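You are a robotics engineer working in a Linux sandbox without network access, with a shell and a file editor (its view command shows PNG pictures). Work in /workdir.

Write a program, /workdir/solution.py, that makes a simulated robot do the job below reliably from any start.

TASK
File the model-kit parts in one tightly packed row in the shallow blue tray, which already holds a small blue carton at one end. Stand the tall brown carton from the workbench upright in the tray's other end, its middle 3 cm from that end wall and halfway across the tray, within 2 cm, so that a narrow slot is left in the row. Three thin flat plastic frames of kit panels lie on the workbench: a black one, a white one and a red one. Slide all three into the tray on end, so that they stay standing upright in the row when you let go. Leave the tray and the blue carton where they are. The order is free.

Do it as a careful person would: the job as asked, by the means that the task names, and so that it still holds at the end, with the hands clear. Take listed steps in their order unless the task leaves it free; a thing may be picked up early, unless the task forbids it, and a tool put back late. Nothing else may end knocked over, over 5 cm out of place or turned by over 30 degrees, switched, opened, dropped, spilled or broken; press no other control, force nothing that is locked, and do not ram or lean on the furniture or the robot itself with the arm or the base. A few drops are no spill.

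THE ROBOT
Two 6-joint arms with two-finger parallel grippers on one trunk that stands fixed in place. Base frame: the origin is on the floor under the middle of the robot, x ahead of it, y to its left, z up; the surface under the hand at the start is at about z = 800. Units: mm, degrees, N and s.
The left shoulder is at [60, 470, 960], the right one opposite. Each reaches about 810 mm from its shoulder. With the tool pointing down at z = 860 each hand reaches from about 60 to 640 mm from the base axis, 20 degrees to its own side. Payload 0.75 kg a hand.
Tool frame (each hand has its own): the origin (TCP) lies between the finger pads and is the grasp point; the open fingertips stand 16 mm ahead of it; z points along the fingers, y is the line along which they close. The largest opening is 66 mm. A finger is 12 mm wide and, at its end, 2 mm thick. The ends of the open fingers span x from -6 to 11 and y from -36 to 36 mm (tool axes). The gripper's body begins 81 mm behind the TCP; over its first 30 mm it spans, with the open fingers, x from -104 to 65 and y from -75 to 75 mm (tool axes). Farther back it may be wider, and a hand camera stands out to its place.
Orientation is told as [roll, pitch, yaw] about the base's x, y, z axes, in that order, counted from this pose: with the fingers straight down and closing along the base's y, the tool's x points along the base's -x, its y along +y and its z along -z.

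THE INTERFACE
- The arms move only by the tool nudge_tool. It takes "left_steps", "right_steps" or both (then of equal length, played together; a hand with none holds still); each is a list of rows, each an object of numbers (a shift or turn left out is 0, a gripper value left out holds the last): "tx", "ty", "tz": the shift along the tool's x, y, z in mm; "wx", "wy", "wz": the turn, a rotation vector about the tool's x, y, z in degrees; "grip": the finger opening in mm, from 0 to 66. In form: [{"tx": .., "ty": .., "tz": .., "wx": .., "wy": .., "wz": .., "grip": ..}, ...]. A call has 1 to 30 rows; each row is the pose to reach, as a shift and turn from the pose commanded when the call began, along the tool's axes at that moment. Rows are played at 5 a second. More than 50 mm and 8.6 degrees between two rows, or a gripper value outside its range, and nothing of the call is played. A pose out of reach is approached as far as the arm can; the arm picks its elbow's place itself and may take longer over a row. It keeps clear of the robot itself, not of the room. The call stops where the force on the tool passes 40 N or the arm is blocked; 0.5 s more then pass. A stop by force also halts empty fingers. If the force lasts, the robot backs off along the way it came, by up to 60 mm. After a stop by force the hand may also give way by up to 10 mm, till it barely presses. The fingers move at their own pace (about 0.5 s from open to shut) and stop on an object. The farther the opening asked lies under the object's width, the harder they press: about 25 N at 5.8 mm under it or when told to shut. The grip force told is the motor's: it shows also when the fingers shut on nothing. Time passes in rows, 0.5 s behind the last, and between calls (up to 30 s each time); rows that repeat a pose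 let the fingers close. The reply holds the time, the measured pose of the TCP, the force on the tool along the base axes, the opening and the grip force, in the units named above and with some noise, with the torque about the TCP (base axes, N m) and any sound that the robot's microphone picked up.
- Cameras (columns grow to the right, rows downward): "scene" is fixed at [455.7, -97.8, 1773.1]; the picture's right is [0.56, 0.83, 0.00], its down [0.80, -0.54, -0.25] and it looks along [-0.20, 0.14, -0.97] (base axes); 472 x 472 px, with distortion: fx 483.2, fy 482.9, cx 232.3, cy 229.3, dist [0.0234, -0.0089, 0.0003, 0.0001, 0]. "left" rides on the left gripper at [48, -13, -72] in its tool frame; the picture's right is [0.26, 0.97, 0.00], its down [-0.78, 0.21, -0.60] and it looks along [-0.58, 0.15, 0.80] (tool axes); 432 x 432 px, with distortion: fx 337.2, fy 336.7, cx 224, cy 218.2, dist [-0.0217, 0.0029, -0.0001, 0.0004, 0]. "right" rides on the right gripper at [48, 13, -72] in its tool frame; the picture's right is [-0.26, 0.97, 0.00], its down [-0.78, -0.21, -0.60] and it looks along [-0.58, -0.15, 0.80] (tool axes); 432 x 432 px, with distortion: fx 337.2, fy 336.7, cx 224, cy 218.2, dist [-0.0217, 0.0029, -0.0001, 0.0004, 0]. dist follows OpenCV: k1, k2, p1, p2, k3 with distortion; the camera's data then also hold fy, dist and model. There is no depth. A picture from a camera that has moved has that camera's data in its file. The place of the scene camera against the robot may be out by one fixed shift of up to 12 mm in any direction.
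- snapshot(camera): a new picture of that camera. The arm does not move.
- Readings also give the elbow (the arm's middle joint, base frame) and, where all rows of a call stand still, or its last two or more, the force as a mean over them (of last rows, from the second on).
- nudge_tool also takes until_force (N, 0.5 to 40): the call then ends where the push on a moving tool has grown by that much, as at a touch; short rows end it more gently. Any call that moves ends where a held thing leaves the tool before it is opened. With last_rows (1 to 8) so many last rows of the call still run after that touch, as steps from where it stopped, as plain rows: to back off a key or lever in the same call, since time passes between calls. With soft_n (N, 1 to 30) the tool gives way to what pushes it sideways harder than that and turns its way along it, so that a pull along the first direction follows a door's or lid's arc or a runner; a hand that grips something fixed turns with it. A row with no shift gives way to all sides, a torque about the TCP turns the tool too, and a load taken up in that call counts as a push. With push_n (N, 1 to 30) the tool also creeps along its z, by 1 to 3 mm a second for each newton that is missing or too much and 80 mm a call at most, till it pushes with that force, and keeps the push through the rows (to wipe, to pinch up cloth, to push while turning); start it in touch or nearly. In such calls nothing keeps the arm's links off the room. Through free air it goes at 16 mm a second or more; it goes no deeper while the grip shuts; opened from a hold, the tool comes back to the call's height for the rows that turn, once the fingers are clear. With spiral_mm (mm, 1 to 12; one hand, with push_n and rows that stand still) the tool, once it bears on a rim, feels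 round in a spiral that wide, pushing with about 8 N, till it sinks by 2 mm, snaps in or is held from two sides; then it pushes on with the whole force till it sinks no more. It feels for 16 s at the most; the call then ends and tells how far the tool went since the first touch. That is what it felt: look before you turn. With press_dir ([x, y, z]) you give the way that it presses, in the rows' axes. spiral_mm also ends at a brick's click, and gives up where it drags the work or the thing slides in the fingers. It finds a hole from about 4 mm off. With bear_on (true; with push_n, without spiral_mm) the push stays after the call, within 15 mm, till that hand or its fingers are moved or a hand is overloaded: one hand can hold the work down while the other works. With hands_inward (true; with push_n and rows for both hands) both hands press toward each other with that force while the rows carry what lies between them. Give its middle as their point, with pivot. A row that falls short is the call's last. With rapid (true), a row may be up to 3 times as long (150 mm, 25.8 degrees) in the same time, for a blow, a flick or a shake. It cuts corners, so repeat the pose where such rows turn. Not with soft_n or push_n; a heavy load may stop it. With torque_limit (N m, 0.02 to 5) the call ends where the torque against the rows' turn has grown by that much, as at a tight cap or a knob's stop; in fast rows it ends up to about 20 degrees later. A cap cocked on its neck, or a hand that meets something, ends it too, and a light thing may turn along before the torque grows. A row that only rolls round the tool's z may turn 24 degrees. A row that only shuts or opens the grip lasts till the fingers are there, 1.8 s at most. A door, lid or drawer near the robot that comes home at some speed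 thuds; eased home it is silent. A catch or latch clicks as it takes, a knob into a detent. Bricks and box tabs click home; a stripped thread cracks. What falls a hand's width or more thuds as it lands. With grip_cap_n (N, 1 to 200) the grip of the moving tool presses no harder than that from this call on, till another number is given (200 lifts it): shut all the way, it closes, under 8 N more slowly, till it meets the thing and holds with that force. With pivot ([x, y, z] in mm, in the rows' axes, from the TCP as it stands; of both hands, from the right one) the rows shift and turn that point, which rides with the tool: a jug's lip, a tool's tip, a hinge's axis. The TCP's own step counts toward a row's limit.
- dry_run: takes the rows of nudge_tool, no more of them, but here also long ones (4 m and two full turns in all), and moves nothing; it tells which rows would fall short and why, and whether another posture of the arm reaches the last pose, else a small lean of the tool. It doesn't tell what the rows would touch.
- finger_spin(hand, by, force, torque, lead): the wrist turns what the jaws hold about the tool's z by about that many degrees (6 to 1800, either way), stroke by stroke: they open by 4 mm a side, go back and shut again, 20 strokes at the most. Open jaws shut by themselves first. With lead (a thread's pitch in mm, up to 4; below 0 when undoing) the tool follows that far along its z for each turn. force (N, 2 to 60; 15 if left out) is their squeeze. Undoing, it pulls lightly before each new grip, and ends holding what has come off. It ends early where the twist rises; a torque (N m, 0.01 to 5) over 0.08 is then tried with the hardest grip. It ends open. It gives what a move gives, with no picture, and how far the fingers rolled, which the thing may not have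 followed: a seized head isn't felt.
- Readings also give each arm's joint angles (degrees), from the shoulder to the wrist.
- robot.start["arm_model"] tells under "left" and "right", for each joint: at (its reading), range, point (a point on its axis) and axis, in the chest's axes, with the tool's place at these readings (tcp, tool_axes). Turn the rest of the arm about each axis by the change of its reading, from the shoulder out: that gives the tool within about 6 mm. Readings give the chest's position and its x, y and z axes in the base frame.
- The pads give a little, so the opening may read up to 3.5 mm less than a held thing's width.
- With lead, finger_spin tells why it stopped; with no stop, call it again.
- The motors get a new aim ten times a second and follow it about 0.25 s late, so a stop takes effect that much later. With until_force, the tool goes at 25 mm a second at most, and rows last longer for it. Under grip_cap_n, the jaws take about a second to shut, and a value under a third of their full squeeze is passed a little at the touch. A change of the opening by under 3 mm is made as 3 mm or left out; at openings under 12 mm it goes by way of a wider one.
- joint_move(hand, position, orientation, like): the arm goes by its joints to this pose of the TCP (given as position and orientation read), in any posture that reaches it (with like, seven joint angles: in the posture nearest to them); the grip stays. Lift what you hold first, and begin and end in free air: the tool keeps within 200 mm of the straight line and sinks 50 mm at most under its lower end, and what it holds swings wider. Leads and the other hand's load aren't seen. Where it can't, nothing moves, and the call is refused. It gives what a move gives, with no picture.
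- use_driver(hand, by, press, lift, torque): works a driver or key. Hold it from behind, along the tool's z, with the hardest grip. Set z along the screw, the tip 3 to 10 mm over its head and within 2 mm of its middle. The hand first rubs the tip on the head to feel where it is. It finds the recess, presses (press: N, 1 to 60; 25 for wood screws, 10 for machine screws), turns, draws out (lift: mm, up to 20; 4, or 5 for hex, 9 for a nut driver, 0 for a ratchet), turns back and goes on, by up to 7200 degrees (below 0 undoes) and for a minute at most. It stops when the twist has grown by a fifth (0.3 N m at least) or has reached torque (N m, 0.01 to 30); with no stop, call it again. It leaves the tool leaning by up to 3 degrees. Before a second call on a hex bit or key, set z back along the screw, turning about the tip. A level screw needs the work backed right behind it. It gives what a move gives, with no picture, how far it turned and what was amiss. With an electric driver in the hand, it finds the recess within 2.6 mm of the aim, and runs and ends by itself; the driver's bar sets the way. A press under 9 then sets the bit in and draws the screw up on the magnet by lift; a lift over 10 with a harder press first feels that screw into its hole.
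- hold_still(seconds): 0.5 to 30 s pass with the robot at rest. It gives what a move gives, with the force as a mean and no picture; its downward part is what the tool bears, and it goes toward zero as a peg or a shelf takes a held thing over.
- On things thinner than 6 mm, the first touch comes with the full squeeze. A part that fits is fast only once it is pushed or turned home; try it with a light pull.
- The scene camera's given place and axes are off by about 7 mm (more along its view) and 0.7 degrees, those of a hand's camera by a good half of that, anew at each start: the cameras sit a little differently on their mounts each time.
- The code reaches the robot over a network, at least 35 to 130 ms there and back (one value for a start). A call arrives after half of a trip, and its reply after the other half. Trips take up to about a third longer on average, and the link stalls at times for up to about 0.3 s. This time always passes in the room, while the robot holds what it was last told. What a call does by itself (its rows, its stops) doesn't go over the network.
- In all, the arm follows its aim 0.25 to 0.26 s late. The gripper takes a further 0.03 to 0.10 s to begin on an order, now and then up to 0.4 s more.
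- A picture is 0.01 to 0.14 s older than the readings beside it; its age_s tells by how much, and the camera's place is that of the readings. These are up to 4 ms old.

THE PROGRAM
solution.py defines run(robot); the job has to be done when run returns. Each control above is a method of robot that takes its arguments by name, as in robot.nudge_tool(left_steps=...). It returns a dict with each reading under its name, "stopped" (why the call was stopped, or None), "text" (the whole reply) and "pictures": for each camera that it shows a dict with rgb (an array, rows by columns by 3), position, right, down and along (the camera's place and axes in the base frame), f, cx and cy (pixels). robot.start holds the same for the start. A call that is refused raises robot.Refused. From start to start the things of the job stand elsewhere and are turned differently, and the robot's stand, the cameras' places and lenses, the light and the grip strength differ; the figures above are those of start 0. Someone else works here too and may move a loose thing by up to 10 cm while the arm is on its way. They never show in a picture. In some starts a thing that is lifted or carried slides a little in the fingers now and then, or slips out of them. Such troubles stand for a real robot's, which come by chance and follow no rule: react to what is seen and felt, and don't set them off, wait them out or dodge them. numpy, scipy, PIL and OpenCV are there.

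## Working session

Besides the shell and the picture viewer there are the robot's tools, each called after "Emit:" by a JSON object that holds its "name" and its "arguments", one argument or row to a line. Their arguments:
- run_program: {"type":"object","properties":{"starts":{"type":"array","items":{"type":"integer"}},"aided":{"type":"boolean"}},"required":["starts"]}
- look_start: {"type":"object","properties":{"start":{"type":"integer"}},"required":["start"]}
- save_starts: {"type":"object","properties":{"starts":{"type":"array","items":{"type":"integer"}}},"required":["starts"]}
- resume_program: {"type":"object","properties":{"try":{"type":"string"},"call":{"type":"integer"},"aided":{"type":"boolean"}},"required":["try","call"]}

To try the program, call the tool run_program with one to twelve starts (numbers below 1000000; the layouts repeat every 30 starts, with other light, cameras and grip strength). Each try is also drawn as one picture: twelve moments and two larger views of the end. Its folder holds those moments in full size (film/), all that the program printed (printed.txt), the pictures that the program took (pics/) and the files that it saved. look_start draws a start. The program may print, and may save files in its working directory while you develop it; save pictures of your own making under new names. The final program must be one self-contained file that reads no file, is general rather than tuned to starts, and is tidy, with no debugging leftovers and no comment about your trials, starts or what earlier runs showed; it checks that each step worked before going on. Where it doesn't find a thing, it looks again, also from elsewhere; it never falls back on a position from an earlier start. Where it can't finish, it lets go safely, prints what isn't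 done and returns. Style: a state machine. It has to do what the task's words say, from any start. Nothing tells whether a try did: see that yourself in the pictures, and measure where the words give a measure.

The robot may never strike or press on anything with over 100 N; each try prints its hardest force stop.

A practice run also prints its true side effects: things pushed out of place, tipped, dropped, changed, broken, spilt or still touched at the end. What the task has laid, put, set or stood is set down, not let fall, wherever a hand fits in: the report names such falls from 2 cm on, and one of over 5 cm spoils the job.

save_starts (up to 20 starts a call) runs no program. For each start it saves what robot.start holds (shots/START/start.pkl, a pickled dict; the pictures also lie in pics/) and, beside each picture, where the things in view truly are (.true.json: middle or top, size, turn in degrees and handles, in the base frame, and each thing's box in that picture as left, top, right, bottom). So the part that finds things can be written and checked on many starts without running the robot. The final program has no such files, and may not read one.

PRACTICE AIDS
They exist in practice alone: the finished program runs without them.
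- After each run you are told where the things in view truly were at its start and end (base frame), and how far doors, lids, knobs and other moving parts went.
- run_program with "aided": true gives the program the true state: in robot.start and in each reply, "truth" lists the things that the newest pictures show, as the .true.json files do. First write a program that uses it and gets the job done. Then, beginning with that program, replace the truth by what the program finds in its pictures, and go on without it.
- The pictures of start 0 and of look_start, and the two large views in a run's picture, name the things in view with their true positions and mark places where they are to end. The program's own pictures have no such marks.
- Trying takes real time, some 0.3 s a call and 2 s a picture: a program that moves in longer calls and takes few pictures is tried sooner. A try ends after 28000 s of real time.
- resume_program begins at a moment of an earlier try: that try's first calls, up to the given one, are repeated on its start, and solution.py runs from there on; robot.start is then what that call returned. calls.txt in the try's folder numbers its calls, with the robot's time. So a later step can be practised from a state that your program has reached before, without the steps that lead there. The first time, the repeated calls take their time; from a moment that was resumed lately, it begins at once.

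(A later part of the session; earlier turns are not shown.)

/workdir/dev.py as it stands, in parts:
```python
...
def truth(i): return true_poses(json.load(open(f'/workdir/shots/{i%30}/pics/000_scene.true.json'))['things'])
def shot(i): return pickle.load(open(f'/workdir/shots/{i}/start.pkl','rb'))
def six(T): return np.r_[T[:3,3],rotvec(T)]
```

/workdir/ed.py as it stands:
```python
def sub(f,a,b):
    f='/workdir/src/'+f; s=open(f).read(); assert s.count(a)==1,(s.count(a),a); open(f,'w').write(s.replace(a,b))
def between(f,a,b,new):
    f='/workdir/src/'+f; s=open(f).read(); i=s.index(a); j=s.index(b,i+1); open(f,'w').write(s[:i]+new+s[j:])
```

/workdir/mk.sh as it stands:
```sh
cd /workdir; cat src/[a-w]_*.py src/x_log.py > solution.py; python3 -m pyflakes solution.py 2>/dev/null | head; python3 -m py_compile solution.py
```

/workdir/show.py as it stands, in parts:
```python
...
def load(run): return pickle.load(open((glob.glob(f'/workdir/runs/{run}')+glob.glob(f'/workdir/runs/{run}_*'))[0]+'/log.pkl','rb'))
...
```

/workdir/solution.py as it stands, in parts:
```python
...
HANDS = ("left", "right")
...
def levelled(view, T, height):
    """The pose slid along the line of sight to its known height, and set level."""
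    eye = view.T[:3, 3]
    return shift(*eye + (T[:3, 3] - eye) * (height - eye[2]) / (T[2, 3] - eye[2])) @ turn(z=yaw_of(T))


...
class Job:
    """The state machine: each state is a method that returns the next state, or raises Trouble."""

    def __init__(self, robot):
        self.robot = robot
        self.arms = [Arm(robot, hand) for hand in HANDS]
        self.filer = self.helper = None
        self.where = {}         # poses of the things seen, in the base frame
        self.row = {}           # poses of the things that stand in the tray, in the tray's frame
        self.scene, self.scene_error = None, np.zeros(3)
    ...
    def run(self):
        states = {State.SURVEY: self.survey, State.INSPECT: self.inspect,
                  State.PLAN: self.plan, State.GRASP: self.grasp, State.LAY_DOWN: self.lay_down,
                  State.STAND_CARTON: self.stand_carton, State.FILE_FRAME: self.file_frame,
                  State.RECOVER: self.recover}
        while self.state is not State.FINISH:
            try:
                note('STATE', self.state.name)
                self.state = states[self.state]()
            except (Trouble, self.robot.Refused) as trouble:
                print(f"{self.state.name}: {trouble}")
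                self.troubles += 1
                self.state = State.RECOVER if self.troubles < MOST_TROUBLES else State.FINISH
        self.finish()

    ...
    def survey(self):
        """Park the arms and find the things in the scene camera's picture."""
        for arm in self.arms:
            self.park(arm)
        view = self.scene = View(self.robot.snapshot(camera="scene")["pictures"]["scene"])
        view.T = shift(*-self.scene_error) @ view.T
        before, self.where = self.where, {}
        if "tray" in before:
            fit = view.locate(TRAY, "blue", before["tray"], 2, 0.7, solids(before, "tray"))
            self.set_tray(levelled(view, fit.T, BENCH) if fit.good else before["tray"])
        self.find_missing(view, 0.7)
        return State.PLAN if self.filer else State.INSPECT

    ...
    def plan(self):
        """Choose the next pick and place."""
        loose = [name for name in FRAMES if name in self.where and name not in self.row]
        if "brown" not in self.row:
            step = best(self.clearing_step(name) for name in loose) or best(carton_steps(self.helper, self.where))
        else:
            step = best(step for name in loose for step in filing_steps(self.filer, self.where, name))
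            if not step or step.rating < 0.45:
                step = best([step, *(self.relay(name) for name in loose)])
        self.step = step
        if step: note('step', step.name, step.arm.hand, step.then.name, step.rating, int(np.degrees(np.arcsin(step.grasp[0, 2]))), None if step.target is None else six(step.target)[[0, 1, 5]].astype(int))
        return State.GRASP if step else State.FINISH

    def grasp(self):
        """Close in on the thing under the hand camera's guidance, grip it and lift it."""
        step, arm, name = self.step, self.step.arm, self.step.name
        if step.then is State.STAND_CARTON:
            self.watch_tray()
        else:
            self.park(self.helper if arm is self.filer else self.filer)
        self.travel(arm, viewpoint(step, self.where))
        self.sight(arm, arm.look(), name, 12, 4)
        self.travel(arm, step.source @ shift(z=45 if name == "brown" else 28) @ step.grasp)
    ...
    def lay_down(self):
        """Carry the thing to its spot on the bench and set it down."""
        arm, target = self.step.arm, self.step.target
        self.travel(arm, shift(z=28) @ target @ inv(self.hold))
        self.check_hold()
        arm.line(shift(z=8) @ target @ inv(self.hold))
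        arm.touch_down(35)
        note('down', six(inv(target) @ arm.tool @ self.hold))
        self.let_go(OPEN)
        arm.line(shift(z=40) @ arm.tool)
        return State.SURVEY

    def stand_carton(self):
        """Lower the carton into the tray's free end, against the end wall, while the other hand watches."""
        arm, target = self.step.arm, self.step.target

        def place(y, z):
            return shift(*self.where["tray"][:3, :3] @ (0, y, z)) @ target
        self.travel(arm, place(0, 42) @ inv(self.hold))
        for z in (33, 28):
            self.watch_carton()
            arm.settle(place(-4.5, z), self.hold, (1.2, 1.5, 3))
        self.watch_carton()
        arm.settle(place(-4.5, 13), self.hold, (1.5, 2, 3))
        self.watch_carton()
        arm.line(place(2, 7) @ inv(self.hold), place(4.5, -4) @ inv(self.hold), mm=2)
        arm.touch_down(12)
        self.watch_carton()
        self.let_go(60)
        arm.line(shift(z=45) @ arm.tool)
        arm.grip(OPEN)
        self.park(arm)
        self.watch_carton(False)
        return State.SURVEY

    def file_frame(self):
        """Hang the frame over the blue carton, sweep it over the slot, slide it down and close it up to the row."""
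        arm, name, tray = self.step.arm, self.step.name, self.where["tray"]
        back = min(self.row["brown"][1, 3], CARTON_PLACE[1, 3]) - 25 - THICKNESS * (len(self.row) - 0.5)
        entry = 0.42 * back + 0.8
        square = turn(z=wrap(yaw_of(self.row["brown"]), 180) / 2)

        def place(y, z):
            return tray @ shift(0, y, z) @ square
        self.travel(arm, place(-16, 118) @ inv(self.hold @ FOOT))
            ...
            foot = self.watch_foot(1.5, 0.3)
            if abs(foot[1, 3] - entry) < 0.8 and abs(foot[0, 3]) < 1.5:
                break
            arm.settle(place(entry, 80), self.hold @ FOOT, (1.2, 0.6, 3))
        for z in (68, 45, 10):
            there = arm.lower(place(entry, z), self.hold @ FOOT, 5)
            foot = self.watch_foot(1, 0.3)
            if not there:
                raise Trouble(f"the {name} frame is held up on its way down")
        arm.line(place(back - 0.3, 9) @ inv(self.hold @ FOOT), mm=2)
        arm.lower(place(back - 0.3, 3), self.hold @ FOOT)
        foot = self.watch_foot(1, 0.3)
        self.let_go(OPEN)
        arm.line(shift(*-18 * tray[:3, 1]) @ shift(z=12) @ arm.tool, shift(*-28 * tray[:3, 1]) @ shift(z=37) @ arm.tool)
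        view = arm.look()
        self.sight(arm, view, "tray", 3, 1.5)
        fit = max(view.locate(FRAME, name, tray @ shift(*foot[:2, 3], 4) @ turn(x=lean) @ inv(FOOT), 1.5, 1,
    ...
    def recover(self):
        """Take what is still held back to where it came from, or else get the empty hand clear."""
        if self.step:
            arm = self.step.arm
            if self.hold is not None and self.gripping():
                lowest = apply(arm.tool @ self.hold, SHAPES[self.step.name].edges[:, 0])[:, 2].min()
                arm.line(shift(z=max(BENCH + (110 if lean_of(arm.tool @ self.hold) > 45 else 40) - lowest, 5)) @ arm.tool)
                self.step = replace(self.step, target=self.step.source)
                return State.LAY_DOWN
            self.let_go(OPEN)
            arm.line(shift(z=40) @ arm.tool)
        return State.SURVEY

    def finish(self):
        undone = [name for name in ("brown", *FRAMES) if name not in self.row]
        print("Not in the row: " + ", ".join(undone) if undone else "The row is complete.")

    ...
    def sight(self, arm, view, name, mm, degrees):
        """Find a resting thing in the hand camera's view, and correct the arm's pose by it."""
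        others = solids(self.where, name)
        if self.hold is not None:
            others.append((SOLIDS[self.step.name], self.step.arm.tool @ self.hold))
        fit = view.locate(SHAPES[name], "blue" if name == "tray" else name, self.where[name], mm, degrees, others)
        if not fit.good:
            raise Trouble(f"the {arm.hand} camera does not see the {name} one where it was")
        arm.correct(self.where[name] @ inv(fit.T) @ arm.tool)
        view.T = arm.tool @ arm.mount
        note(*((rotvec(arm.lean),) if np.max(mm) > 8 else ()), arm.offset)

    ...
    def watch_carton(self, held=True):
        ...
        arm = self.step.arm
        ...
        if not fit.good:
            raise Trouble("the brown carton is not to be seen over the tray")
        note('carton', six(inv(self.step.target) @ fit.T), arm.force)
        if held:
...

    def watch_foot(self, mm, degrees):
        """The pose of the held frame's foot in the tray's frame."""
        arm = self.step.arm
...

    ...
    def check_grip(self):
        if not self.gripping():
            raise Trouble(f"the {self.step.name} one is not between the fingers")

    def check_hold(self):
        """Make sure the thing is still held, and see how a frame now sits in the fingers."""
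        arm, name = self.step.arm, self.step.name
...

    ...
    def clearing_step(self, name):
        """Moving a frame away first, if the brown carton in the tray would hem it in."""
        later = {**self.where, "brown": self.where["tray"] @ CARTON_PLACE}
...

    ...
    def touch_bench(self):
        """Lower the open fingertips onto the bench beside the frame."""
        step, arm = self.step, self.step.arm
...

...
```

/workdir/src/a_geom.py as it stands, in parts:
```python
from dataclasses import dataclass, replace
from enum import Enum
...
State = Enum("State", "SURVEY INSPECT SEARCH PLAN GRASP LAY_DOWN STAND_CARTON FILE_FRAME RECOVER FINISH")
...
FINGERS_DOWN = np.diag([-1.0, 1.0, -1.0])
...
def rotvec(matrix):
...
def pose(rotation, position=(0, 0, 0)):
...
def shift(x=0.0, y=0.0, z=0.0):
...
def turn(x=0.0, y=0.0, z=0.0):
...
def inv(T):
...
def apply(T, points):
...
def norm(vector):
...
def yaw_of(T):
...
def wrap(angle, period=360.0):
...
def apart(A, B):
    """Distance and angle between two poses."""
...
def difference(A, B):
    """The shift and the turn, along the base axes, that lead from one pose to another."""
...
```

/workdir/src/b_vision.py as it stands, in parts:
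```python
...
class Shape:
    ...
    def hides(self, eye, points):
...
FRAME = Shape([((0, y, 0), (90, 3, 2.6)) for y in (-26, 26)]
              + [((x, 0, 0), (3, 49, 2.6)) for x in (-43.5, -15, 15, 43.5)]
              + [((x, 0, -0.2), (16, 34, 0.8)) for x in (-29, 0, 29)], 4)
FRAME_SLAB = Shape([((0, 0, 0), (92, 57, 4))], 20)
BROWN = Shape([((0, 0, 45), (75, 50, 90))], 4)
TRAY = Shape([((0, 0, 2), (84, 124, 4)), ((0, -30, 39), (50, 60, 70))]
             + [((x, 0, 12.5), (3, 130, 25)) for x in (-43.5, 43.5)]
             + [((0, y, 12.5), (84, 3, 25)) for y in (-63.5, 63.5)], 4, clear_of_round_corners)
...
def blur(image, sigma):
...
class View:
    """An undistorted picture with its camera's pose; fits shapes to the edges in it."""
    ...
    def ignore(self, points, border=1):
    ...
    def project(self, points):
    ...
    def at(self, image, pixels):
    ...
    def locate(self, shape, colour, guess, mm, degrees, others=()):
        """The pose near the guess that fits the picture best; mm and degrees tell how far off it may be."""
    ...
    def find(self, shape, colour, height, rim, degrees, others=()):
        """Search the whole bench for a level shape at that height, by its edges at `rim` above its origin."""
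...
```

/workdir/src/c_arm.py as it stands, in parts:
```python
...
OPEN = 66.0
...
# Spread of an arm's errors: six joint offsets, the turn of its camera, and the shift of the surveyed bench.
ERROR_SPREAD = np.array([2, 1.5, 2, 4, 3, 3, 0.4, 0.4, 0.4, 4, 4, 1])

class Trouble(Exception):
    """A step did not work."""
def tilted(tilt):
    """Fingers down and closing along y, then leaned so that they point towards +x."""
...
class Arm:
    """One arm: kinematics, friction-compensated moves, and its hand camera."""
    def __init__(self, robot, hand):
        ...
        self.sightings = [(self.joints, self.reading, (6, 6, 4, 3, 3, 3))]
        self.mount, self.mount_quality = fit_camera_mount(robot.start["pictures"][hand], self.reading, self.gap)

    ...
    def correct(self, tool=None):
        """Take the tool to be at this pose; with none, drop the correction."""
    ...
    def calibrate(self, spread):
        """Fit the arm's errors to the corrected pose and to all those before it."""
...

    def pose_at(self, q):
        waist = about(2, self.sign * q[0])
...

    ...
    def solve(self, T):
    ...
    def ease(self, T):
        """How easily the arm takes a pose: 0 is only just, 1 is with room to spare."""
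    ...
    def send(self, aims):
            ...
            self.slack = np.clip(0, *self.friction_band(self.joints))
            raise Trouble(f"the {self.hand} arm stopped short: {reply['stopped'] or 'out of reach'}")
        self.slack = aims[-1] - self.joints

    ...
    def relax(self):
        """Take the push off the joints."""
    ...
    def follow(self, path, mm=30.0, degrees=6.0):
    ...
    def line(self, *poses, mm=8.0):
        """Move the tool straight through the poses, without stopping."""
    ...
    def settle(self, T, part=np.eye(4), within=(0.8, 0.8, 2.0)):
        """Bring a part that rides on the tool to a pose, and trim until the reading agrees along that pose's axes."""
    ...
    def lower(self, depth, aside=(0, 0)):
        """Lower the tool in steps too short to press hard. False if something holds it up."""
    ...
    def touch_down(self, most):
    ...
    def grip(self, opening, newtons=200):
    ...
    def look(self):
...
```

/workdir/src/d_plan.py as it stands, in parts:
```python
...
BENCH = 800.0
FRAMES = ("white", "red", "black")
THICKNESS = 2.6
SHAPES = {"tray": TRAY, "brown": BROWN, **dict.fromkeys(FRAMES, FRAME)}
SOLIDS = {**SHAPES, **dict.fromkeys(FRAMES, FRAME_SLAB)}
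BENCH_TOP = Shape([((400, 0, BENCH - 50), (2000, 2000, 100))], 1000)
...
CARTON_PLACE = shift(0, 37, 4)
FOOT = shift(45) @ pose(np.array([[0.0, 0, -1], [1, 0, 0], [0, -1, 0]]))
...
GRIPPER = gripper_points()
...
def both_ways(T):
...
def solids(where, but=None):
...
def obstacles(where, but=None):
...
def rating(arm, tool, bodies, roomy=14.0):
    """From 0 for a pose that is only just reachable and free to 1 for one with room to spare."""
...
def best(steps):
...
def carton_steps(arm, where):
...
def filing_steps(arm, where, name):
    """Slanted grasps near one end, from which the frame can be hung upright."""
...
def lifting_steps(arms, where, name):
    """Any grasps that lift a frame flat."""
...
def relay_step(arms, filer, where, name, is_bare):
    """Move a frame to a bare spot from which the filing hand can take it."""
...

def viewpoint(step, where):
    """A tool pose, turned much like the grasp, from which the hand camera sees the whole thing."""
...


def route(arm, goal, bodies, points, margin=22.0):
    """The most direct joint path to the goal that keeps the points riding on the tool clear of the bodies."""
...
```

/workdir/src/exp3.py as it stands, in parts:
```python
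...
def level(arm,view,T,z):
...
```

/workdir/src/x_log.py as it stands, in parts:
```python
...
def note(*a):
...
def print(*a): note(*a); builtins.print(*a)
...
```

```bash
cd /workdir && export OMP_NUM_THREADS=1 && python3 - <<'E'
from show import *
for run in sorted(glob.glob('runs/012*')):
    L=load(run[5:]); o=[]
    for h in HANDS:
        F=[(norm(e[3][h+'_force']),e[4],np.int32(e[3][h+'_position']).tolist(),np.int32(e[3][h+'_joint angles']).tolist()) for e in L if e[0]=='call' and h+'_force' in e[3]]
        m=max(F); o.append((h,round(m[0]),*m[1:]))
    print(run[9:],o)
E
python3 show.py 012_start9 t1:13 | cut -c1-210
```

```text
start0 [('left', 27, 50, [405, 27, 932], [60, 35, 0, 66, -25, 68, 67]), ('right', 31, 203, [296, 151, 831], [70, 53, 0, 53, -7, 43, 9])]
start1 [('left', 32, 260, [300, 171, 816], [52, 20, 0, 112, -4, 45, 111]), ('right', 30, 274, [282, 155, 827], [72, 53, 0, 55, -7, 41, 19])]
start2 [('left', 35, 37, [399, -17, 928], [62, 45, 0, 48, -22, 76, 66]), ('right', 29, 272, [278, 63, 822], [68, 35, 0, 103, -159, 10, 167])]
start3 [('left', 34, 84, [404, -12, 908], [61, 45, 0, 51, -20, 73, 68]), ('right', 25, 316, [312, 132, 847], [68, 49, 0, 58, -6, 42, 14])]
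start4 [('left', 35, 159, [307, 184, 818], [47, 20, 0, 111, 3, 49, 107]), ('right', 28, 174, [294, 147, 827], [71, 51, 0, 60, -11, 35, 13])]
start9 [('left', 34, 38, [452, -49, 911], [67, 55, 0, 48, -64, 67, 93]), ('right', 30, 355, [323, 125, 823], [66, 52, 0, 56, -3, 43, -3])]
#1 c7 <blue 0.95 0.88> | [3.4 1.1 -4.7] [21.8 -10.2 12.3] | PLAN | step brown left STAND_CARTON 0.80 65 [435 -54 1] | GRASP
#2 c10 <blue 0.93 0.84> | [3.3 1.1 -4.8] [-0.6 1.4 12.7]
#3 c14 <brown 0.95 1.00> | [0.5 -3.7 -2.3] [-19.9 -4.5 5.1]
#4 c17 <brown 0.87 1.00> | [-29.1 -13.9 5.3] | miss [-9.2 -5.8 16.3 0.8 1.1 -1.3]
#5 c23 <brown 0.85 1.00> | [-28.4 -14. 4.1] | miss [1. 0.1 -2.2 -0.1 -0.1 0.2] | STAND_CARTON
#6 c29 <blue 0.93 0.83> | [-0.5 0.8 12.1] <brown 0.79 0.63> | carton [3.6 11. 39.4 1.1 -1.1 2.3] [-9.5 26.8 1.2]
#7 c34 <blue 0.91 0.82> | [-0.3 0.4 12. ] <brown 0.70 0.59> | carton [-1.5 -5.3 30.1 -1.1 0. -0.4] [13.1 -28.9 -6.2]
#8 c39 <blue 0.89 0.82> | [-0.3 0.3 11.9] <brown 0.77 0.59> | carton [0. -5. 29. -0.2 -0.2 -0.3] [11.8 -30.6 -5.8]
#9 c43 <blue 0.87 0.81> | [-0.2 0. 11.8] <brown 0.79 0.66> | carton [0.3 -3.2 10.4 0.4 0.2 0.3] [-1. 1.9 -9.5]
#10 c48 <blue 0.88 0.81> | [-1.8 -2.5 11.5] <brown 0.82 0.65> | carton [1.3 1.1 -0. -0.3 0.2 -0.1] [-9.2 14.6 9.5]
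#11 c55 <blue 0.89 0.81> | [-1.8 -2.4 11.5] <brown 0.90 0.77> | carton [1.3 1. 0.1 0.2 0.2 -0.1] [12.1 3. 6.3] | SURVEY
#12 c58 | white [340 54 106] 1.00 0.92 | red [382 202 53] 0.98 0.96 | black [431 -293 138] 1.00 0.58 | PLAN | step black right FILE_FRAME 0.97 29 None | GRASP
```

```bash
cd /workdir && export OMP_NUM_THREADS=1 && cp src/e_job.py /tmp/e_job_old.py && python3 - <<'E'
from ed import *
between('d_plan.py','def viewpoint','def route','''def viewpoint(arm, name, like, where):
    """A tool pose, turned much like the given one, from which the hand camera sees the whole thing."""
    shape, bodies = SOLIDS[name], obstacles(where)
    points, options = apply(where[name], shape.edges[:, 0]), []
    for lean, distance in product(range(-40, 41, 10), (240, 270) if name == "tray" else (180, 210)):
        attitude = pose(like @ turn(y=lean))
        sight = apply(attitude @ arm.mount, (0, -0.2 * distance, distance))
        tool = pose(attitude, apply(where[name], shape.centre) - sight)
        camera = tool @ arm.mount
        hidden = np.any([other.hides(apply(inv(T), camera[:3, 3]), apply(inv(T), points))
                         for other, T in solids(where, name)], 0).mean()
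        options.append((rating(arm, tool, bodies, 45) - hidden - 0.5 * abs(camera[2, 2] + 0.75), tool))
    return max(options, key=lambda option: option[0])[1]


''')
sub('a_geom.py','from dataclasses','from collections import Counter\nfrom contextlib import suppress\nfrom dataclasses')
E
cat > src/e_job.py <<'E'
# ---------------------------------------------------------------- the job

MOST_TROUBLES = 10
GRIP_WIDTH = {"brown": 50.0, **dict.fromkeys(FRAMES, 55.0)}
GRIP_FORCE = {"brown": 15, **dict.fromkeys(FRAMES, 10)}
COLOUR = {**{name: name for name in SHAPES}, "tray": "blue"}
BLUE_HEIGHT = 74.0
SIGHTING_SPREAD = (2, 2, 1.5, 0.4, 0.4, 0.7)


def levelled(view, T, height):
    """The pose slid along the line of sight to its known height, and set level."""
    eye = view.T[:3, 3]
    return shift(*eye + (T[:3, 3] - eye) * (height - eye[2]) / (T[2, 3] - eye[2])) @ turn(z=yaw_of(T))


def lean_of(T):
    return np.degrees(np.arccos(np.clip(T[2, 2], -1, 1)))


def blue_end_first(view, tray):
    """The tray's pose, turned so that the blue carton is where the picture shows its lit top."""
    top = [(x, y - 30, BLUE_HEIGHT) for x in (-12, 0, 12) for y in (-15, 0, 15)]
    lit = view.channels[..., 0] * view.colours["blue"]
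    return max(both_ways(tray), key=lambda T: view.at(lit, view.project(apply(T, top))).mean())


def blue_edge(view, tray):
    """How far along the row the blue carton's top is seen to reach, and how far that edge is turned."""
    x, y = np.meshgrid(np.arange(-18, 18.1), np.arange(-12, 8, 0.1), indexing="ij")
    pixel = np.float32(view.project(apply(tray, np.dstack([x, y, 0 * x + BLUE_HEIGHT]))))
    blue = cv2.blur(cv2.remap(view.channels[..., 2], pixel, None, cv2.INTER_LINEAR), (1, 5))
    on_top = np.cumprod(blue > 0.35 * blue[:, :30].mean(1, keepdims=True), 1)
    slope, reach = np.polyfit(x[:, 0], y[0, 0] + 0.1 * on_top.sum(1), 1)
    return reach, np.degrees(slope)


class Job:
    """The state machine: each state is a method that returns the next state, or raises Trouble."""

    def __init__(self, robot):
        self.robot = robot
        self.arms = [Arm(robot, hand) for hand in HANDS]
        self.filer = self.helper = None
        self.where = {}         # poses of the things seen, in the base frame
        self.row = {}           # poses of the things that stand in the tray, in the tray's frame
        self.scene, self.scene_error = None, np.zeros(3)
        self.step, self.hold = None, None
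        self.state, self.troubles = State.SURVEY, Counter()

    def run(self):
        while self.state is not State.FINISH:
            try:
                note('STATE', self.state.name)
                self.state = getattr(self, self.state.name.lower())()
            except (Trouble, self.robot.Refused) as trouble:
                print(f"{self.state.name}: {trouble}")
                self.troubles[self.state] += 1
                self.state = State.RECOVER if sum(self.troubles.values()) < MOST_TROUBLES + 3 else State.FINISH
        self.finish()

    # ---- states

    def survey(self):
        """Park the arms and find the things in the scene camera's picture."""
        self.step = None
        for arm in self.arms:
            self.park(arm)
        view = self.scene = View(self.robot.snapshot(camera="scene")["pictures"]["scene"])
        view.T = shift(*-self.scene_error) @ view.T
        before, self.where = self.where, {}
        if self.filer and "tray" in before:
            fit = view.locate(TRAY, "blue", before["tray"], 2, 0.7, solids(before, "tray"))
            if fit.good:
                seen = levelled(view, fit.T, BENCH)
                self.set_tray(seen if apart(seen, before["tray"])[0] > 4 else before["tray"])
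        self.find_missing(view, 0.7)
        return self.after_looking()

    def search(self):
        """Look over the bench with the hand cameras for what the scene camera does not show."""
        for arm in self.arms:
            for x, y in ((300, 300), (300, 120), (330, -20), (200, 120), (200, 300)):
                if len(self.where) < len(SHAPES):
                    self.travel(arm, pose(FINGERS_DOWN, (x, np.sign(arm.shoulder[1]) * y, BENCH + 220)))
                    self.find_missing(arm.look(), 0.7 if self.filer else 2.5)
            self.park(arm)
        if "tray" not in self.where or self.filer and not self.next_step():
            raise Trouble("found nothing more that can be picked up")
        return self.after_looking()

    def after_looking(self):
        if "tray" not in self.where:
            return State.SEARCH
        return State.PLAN if self.filer else State.INSPECT

    def inspect(self):
        """Look at the tray from close by with each hand. The one on the blue carton's side will file the frames."""
        for arm in self.arms:
            x, y, _ = self.where["tray"][:3, 3] - arm.shoulder
            self.travel(arm, viewpoint(arm, "tray", turn(z=np.degrees(np.arctan2(y, x))) @ tilted(0), self.where))
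            view = arm.look()
            fit, self.where["tray"] = max(((view.locate(TRAY, "blue", T, 14, 3, solids(self.where, "tray")), T)
                                           for T in both_ways(self.where["tray"])), key=lambda pair: pair[0])
            if not fit.good:
                raise Trouble(f"the {arm.hand} camera does not show the tray where it seemed to be")
            arm.correct(self.where["tray"] @ inv(fit.T) @ arm.tool)
            note(rotvec(arm.lean), arm.offset)
            arm.calibrate(SIGHTING_SPREAD)
            self.park(arm)
        self.scene_error = np.mean([arm.errors[9:] for arm in self.arms], 0) * (1.3, 1.3, 0)
        for arm in self.arms:
            arm.shift_sightings(-self.scene_error)
        self.filer, self.helper = sorted(self.arms, key=lambda arm: arm.shoulder @ self.where["tray"][:3, 1])
        self.where = {name: shift(*-self.scene_error) @ T for name, T in self.where.items()}
        note(self.where["tray"][:2, 3])
        return State.SURVEY

    def plan(self):
        """Choose the next pick and place."""
        if len(self.row) > len(FRAMES):
            return State.FINISH
        step = self.step = self.next_step()
        if step: note('step', step.name, step.arm.hand, step.then.name, step.rating, round(np.degrees(np.arcsin(step.grasp[0, 2]))), None if step.target is None else six(step.target)[[0, 1, 5]].astype(int))
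        return State.GRASP if step else State.SEARCH

    def grasp(self):
        """Close in on the thing under the hand camera's guidance, grip it and lift it."""
        step, arm, name = self.step, self.step.arm, self.step.name
        if step.then is State.STAND_CARTON:
            self.watch_tray()
        self.travel(arm, viewpoint(arm, name, step.source @ step.grasp, self.where))
        self.sight(arm, arm.look(), name, 5, 1.5)
        arm.calibrate(SIGHTING_SPREAD)
        self.travel(arm, step.source @ shift(z=45 if name == "brown" else 28) @ step.grasp)
        hover = step.source @ shift(z=26 if name == "brown" else 9)
        for leeway in (1, 1, 1.2, 1.5, 2, 2):
            self.sight(arm, arm.look(), name, 4, 1)
            miss = difference(np.eye(4), inv(hover) @ arm.tool @ inv(step.grasp))
            note('miss', miss)
            if np.all(np.abs(miss) < np.multiply(leeway, (2.5, 1.5, 4, 0.8, 2, 1.5))):
                break
            arm.settle(hover, inv(step.grasp), (1.5, 1.0, 3.0))
        else:
            raise Trouble(f"the {arm.hand} hand does not come to rest over the {name} one")
        if name == "brown":
            arm.line(step.source @ step.grasp)
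        else:
            self.touch_bench()
        arm.grip(0, GRIP_FORCE[name])
        self.hold = inv(arm.tool) @ step.source
        if arm.gap > GRIP_WIDTH[name] + 1:      # the fingertips drag on the bench
            arm.relax()
            arm.grip(0, GRIP_FORCE[name])
        self.check_grip()
        del self.where[name]
        arm.line(shift(z=35 if name == "brown" else 25) @ arm.tool)
        self.check_hold()
        return step.then

    def lay_down(self):
        """Carry the thing to its spot on the bench and set it down."""
        arm, target = self.step.arm, self.step.target
        self.travel(arm, shift(z=28) @ target @ inv(self.hold))
        self.check_grip()
        arm.line(shift(z=8) @ target @ inv(self.hold))
        arm.touch_down(25)
        note('down', six(inv(target) @ arm.tool @ self.hold), arm.force)
        self.let_go(OPEN)
        arm.line(shift(z=40) @ arm.tool)
        return State.SURVEY

    def stand_carton(self):
        """Lower the carton into the tray's free end, against the end wall, while the other hand watches."""
        arm = self.step.arm
        home = inv(self.where["tray"]) @ self.step.target

        def place(y, z):
            return self.where["tray"] @ shift(0, y, z) @ home
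        self.travel(arm, place(6, 42) @ inv(self.hold))
        for z in (33, 28):
            self.watch_carton(arm.tool @ self.hold)
            arm.settle(place(-5.5, z), self.hold, (1.2, 1.5, 3))
        self.watch_carton(arm.tool @ self.hold)
        if not arm.lower((arm.tool @ self.hold - place(0, 12))[2, 3]):
            raise Trouble("the brown carton is held up on the tray's rim")
        self.watch_carton(arm.tool @ self.hold)
        for attempt in range(3):
            if attempt:
                arm.line(place(-3, 11) @ inv(self.hold), mm=3)
            arm.line(place(1.5, 7) @ inv(self.hold), place(3.5, -3) @ inv(self.hold), mm=2)
            if self.watch_carton(arm.tool @ self.hold)[1, 3] > home[1, 3] - 1:
                break
        arm.touch_down(10)
        self.let_go(60)
        arm.line(shift(z=45) @ arm.tool)
        arm.grip(OPEN)
        self.where["brown"] = place(0, 0)
        self.park(arm)
        carton = self.watch_carton(place(0, 0))
        if lean_of(carton) > 3 or carton[1, 3] < home[1, 3] - 2.5:
            raise Trouble("the brown carton does not stand against the tray's end wall")
        self.row["brown"] = carton
        return State.SURVEY

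    def file_frame(self):
        """Hang the frame over the blue carton, sweep it over the slot, slide it down and close it up to the row."""
        arm, name, tray = self.step.arm, self.step.name, self.where["tray"]
        back = min(self.row["brown"][1, 3], CARTON_PLACE[1, 3]) - 25 - THICKNESS * (len(self.row) - 0.5)
        aim = entry = 0.42 * back + 1.1
        yaw = wrap(yaw_of(self.row["brown"]), 180) / 2

        def place(y, z):
            return tray @ shift(0, y, z) @ turn(z=yaw)
        self.travel(arm, place(-16, 118) @ inv(self.hold @ FOOT))
        self.watch_foot(3)
        arm.line(place(-12, 84) @ inv(self.hold @ FOOT))
        self.watch_foot(1.5)
        for _ in range(6):
            arm.settle(place(aim, 83), self.hold @ FOOT, (1.5, 1, 2))
            arm.lower(max(self.foot()[2, 3] - 78.5, 2))
            foot = self.watch_foot(1.5, by_edge=True)
            if foot is None:
                aim += 1.5
            elif abs(foot[1, 3] - entry) < 0.45 * entry - 0.5 and abs(foot[0, 3]) < 2.5:
                break
            else:
                aim += 0.5 * (entry - foot[1, 3])
        else:
            raise Trouble(f"the {name} frame does not come to rest over the slot")
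        for z in (68, 42, 10):
            off = (0, entry) - self.foot()[:2, 3]
            free = arm.lower(self.foot()[2, 3] - z, off * (np.abs(off) > (2.5, 1.2)).any() * (z < 60))
            self.watch_foot(1, by_edge=True)
            if not free:
                raise Trouble(f"the {name} frame is held up on its way down")
        arm.line(place(back - 0.8, 9) @ inv(self.hold @ FOOT), mm=2)
        arm.lower(self.foot()[2, 3] - 4)
        foot = self.watch_foot(1)
        self.let_go(59)
        arm.line(shift(*-8 * tray[:3, 1]) @ shift(z=3) @ arm.tool, mm=4)
        arm.grip(OPEN)
        arm.line(shift(*-22 * tray[:3, 1]) @ shift(z=34) @ arm.tool)
        view = arm.look()
        self.sight(arm, view, "tray", 2, 0.3)
        fit = max(view.locate(FRAME, name, tray @ shift(*foot[:2, 3], 4) @ turn(x=lean) @ inv(FOOT), 1.5, 1,
                              [(TRAY, tray), (BROWN, self.where["brown"])]) for lean in (0, 3, 6))
        note('filed', six(inv(tray) @ fit.T @ FOOT))
        self.row[name] = inv(tray) @ fit.T
        self.set_tray(tray)
        return State.SURVEY

    def recover(self):
        """Take what is still held back to where it came from, or else get the empty hand clear."""
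        if self.hold is not None and self.gripping():
            arm = self.step.arm
            held = arm.tool @ self.hold
            lowest = apply(held, SHAPES[self.step.name].edges[:, 0])[:, 2].min()
            arm.line(shift(z=max(BENCH + (110 if lean_of(held) > 45 else 40) - lowest, 5)) @ arm.tool, mm=5)
            self.step.target = self.step.source
            return State.LAY_DOWN
        if self.step:
            self.step.arm.relax()
            self.let_go(OPEN)
            with suppress(Trouble):
                self.step.arm.line(shift(z=40) @ self.step.arm.tool)
        hopeless = sum(self.troubles.values()) >= MOST_TROUBLES or self.troubles[State.SEARCH] > 1
        return State.FINISH if hopeless else State.SURVEY

    def finish(self):
        """Leave the hands empty and clear, and tell what is left undone."""
        if self.hold is not None:
            with suppress(Trouble, self.robot.Refused):
                self.step.arm.touch_down(self.step.arm.tool[2, 3] - BENCH)
            self.let_go(OPEN)
        for arm in self.arms:
            with suppress(Trouble, self.robot.Refused):
                self.park(arm)
        undone = [name for name in ("brown", *FRAMES) if name not in self.row]
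        print("Not done. Missing from the row: " + ", ".join(undone) if undone else "The row is complete.")

    # ---- looking

    def set_tray(self, tray):
        self.where.update(tray=tray, **{name: tray @ T for name, T in self.row.items()})

    def find_missing(self, view, degrees):
        for name, height, rim in [*((name, BENCH + THICKNESS / 2, 1) for name in FRAMES),
                                  ("tray", BENCH, 25), ("brown", BENCH, 90)]:
            if name in self.where or name in self.row:
                continue
            fit = view.find(SHAPES[name], COLOUR[name], height, rim, degrees, solids(self.where))
            if fit and name == "tray":
                fit = view.locate(TRAY, "blue", blue_end_first(view, fit.T), 2, degrees)
                self.set_tray(levelled(view, fit.T, height))
            if fit:
                view.ignore(apply(fit.T, SHAPES[name].edges[:, 0]))
                self.where[name] = levelled(view, fit.T, height)
                note(name, six(self.where[name])[[0, 1, 5]].astype(int), fit.edges, float(fit.colour))

    def sight(self, arm, view, name, mm, degrees):
        """Find a resting thing in the hand camera's view, and correct the arm's pose by it."""
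        others = solids(self.where, name)
        if self.hold is not None:
            others.append((SOLIDS[self.step.name], self.step.arm.tool @ self.hold))
        fit = view.locate(SHAPES[name], COLOUR[name], self.where[name], mm, degrees, others)
        distance, angle = apart(fit.T, self.where[name])
        if not fit.good or distance > 12 + 2 * self.troubles[State.GRASP] or angle > 6:
            raise Trouble(f"the {arm.hand} camera does not show the {name} one where it was")
        arm.correct(self.where[name] @ inv(fit.T) @ arm.tool)
        view.T = arm.tool @ arm.mount
        note(*((rotvec(arm.lean),) if np.max(mm) in (3, 5) else ()), arm.offset)

    def watch_tray(self):
        arm, tray = self.filer, self.where["tray"]
        self.travel(arm, tray @ shift(0, -120, 255) @ turn(z=-90) @ tilted(-62) @ shift(*-arm.mount[:3, 3]))
        self.sight(arm, arm.look(), "tray", 5, 2)
        arm.calibrate(SIGHTING_SPREAD)

    def watch_carton(self, guess):
        """The carton's pose in the tray's frame, as the watching hand's camera shows it."""
        view = self.filer.look()
        tray = view.locate(TRAY, "blue", self.where["tray"], (1.5, 1.5, 0.02), (0.02, 0.02, 1), [(BROWN, guess)])
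        fit = view.locate(BROWN, "brown", guess, (4, 4, 0.2 if self.hold is None else 1.5), 2, [(TRAY, tray.T)])
        if not (tray.good and fit.good):
            raise Trouble("the brown carton is not to be seen over the tray")
        self.set_tray(levelled(view, tray.T, BENCH))
        note('carton', six(inv(tray.T) @ fit.T), tray.T[:2, 3])
        if self.hold is not None:
            self.step.arm.correct(fit.T @ inv(self.hold))
        return inv(tray.T) @ fit.T

    def foot(self):
        """The pose of the held frame's foot in the tray's frame."""
        return inv(self.where["tray"]) @ self.step.arm.tool @ self.hold @ FOOT

    def watch_foot(self, mm, by_edge=False):
        """Measure the foot against the tray, or finely against the blue carton's edge (None if it hides that)."""
        arm, tray = self.step.arm, self.where["tray"]
        view = self.check_hold()
        self.sight(arm, view, "tray", mm, (0.03, 0.1, 0.5))
        if by_edge:
            edge, turned = blue_edge(view, tray)
            eye, sole = apply(inv(tray), view.T[:3, 3]), apply(self.foot(), (0, -THICKNESS / 2, 0))
            covered = sole[1] + max(sole[2] - BLUE_HEIGHT, 0) * (sole[1] - eye[1]) / (eye[2] - sole[2])
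            note('edge', edge, turned, covered)
            if edge > covered - 0.8 or abs(edge) > 5:
                return None
            arm.correct(shift(*-edge * tray[:3, 1]) @ arm.tool)
        note('foot', six(self.foot()))
        return self.foot()

    def gripping(self):
        return abs(self.step.arm.gap + 1 - GRIP_WIDTH[self.step.name]) < 3

    def check_grip(self):
        if not self.gripping():
            raise Trouble(f"the {self.step.name} one is not between the fingers")

    def check_hold(self):
        """Make sure the thing is still held, and see how a frame now sits in the fingers."""
        arm, name = self.step.arm, self.step.name
        self.check_grip()
        if name == "brown":
            return None
        view = arm.look()
        fit = view.locate(FRAME, name, arm.tool @ self.hold, 2, 2, [(TRAY, self.where["tray"])])
        note('hold', six(self.step.grasp @ inv(arm.tool) @ fit.T))
        if fit.edges < 0.55 or apart(arm.tool, fit.T @ self.step.grasp)[1] > 12:
            raise Trouble(f"the {name} frame sits badly in the fingers")
        self.hold = inv(arm.tool) @ fit.T
        return view

    # ---- planning

    def next_step(self):
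        loose = [name for name in FRAMES if name in self.where and name not in self.row]
        if "brown" not in self.where:
            return None
        if "brown" not in self.row:
            return best(self.clearing_step(name) for name in loose) or best(carton_steps(self.helper, self.where))
        step = best(step for name in loose for step in filing_steps(self.filer, self.where, name))
        return step if step and step.rating > 0.45 else best([step, *(self.relay(name) for name in loose)])

    def relay(self, name):
        def is_bare(points):
            wood = self.scene.at(self.scene.colours["wood"], self.scene.project(points)) > 0.3
            return np.mean(wood | (FRAME_SLAB.distance(apply(inv(self.where[name]), points)) < 8)) > 0.93
        return relay_step(self.arms, self.filer, self.where, name, is_bare)

    def clearing_step(self, name):
        """Moving a frame away first, if the brown carton in the tray would hem it in."""
        later = {**self.where, "brown": self.where["tray"] @ CARTON_PLACE}
        then = best([*lifting_steps(self.arms, later, name), *filing_steps(self.filer, later, name)])
        if then and then.rating > 0.5:
            return None
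        now = self.relay(name)
        return now if best([then, now]) is now else None

    # ---- moving

    def go(self, arm, joints):
        if np.abs(joints - arm.joints).max() < 1:
            return
        points = GRIPPER
        if self.hold is not None and arm is self.step.arm:
            points = np.vstack([points, apply(self.hold, SOLIDS[self.step.name].edges[:, 0])])
        arm.follow(route(arm, joints, [*obstacles(self.where), (BENCH_TOP, np.eye(4))], points))

    def travel(self, arm, T):
        arm.correct()
        self.go(arm, arm.solve(T))

    def park(self, arm):
        arm.correct()
        self.go(arm, arm.rest)

    def touch_bench(self):
        """Lower the open fingertips onto the bench beside the frame."""
        step, arm = self.step, self.step.arm
        for allowed in (1.0, 1.5, 2.0):
            arm.line(step.source @ shift(z=-1.5) @ step.grasp, mm=5)
            self.sight(arm, arm.look(), step.name, 2, 1)
            height = (inv(step.source) @ arm.tool - step.grasp)[2, 3]
            note('touch', six(inv(step.source) @ arm.tool @ inv(step.grasp)), height)
            if height < allowed:
                return
        raise Trouble(f"the fingers do not get down beside the {step.name} frame")

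    def let_go(self, opening):
        self.step.arm.grip(opening)
        self.hold = None


def run(robot):
    Job(robot).run()
E
python3 - <<'E'
from ed import *
sub('c_arm.py','''    def pose_at(self''','''    def shift_sightings(self, by):
        self.sightings[1:] = [(q, shift(*by) @ T, spread) for q, T, spread in self.sightings[1:]]
        self.errors[9:] += by

    def pose_at(self''')
sub('c_arm.py','0.4, 0.4, 0.4, 4, 4, 1]','0.4, 0.4, 0.4, 7, 7, 1]')
sub('c_arm.py','''            raise Trouble(f"the {self.hand} arm stopped short: {reply['stopped'] or 'out of reach'}")''','''            raise Trouble((reply["stopped"] or f"the {self.hand} arm fell short").split(";")[0])''')
E
sh mk.sh; python3 - <<'E'
from dev import *
class R: pass
for i in range(0,30,2):
    r=R(); r.start=shot(i); W=truth(i); W.pop('blue',0); o=[]
    if 'tray' not in W: continue
    for h in HANDS:
        a=Arm(r,h); x,y,_=W['tray'][:3,3]-a.shoulder
        T=viewpoint(a,'tray',turn(z=np.degrees(np.arctan2(y,x)))@tilted(0),W); o+=[round(a.ease(T),2),((T@a.mount)[:3,3]-W['tray'][:3,3]).astype(int)]
    print(i,W['tray'][:2,3],*o) if i in (0,2,6,18,24) else 0
for h in HANDS:
    a=Arm(r,h); print([round(a.ease(pose(FINGERS_DOWN,(x,np.sign(a.shoulder[1])*y,1020))),2) for x,y in ((300, 300), (300, 120), (330, -20), (200, 120), (200, 300))])
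E
```

```text
0 [400.   0.] 1.0 [-102   90  215] 1.0 [-80 -71 236]
2 [400. -50.] 1.0 [-98  95 215] 1.0 [-83 -66 236]
6 [400. -50.] 1.0 [-99  95 215] 1.0 [-84 -67 236]
18 [ 450. -100.] 1.0 [-118  120  188] 1.0 [-92 -54 236]
24 [400.   0.] 1.0 [-103   91  215] 1.0 [-80 -72 236]
[1.0, 1.0, -1.0, 1.0, 1.0]
[1.0, 1.0, -1.0, 1.0, 1.0]
```

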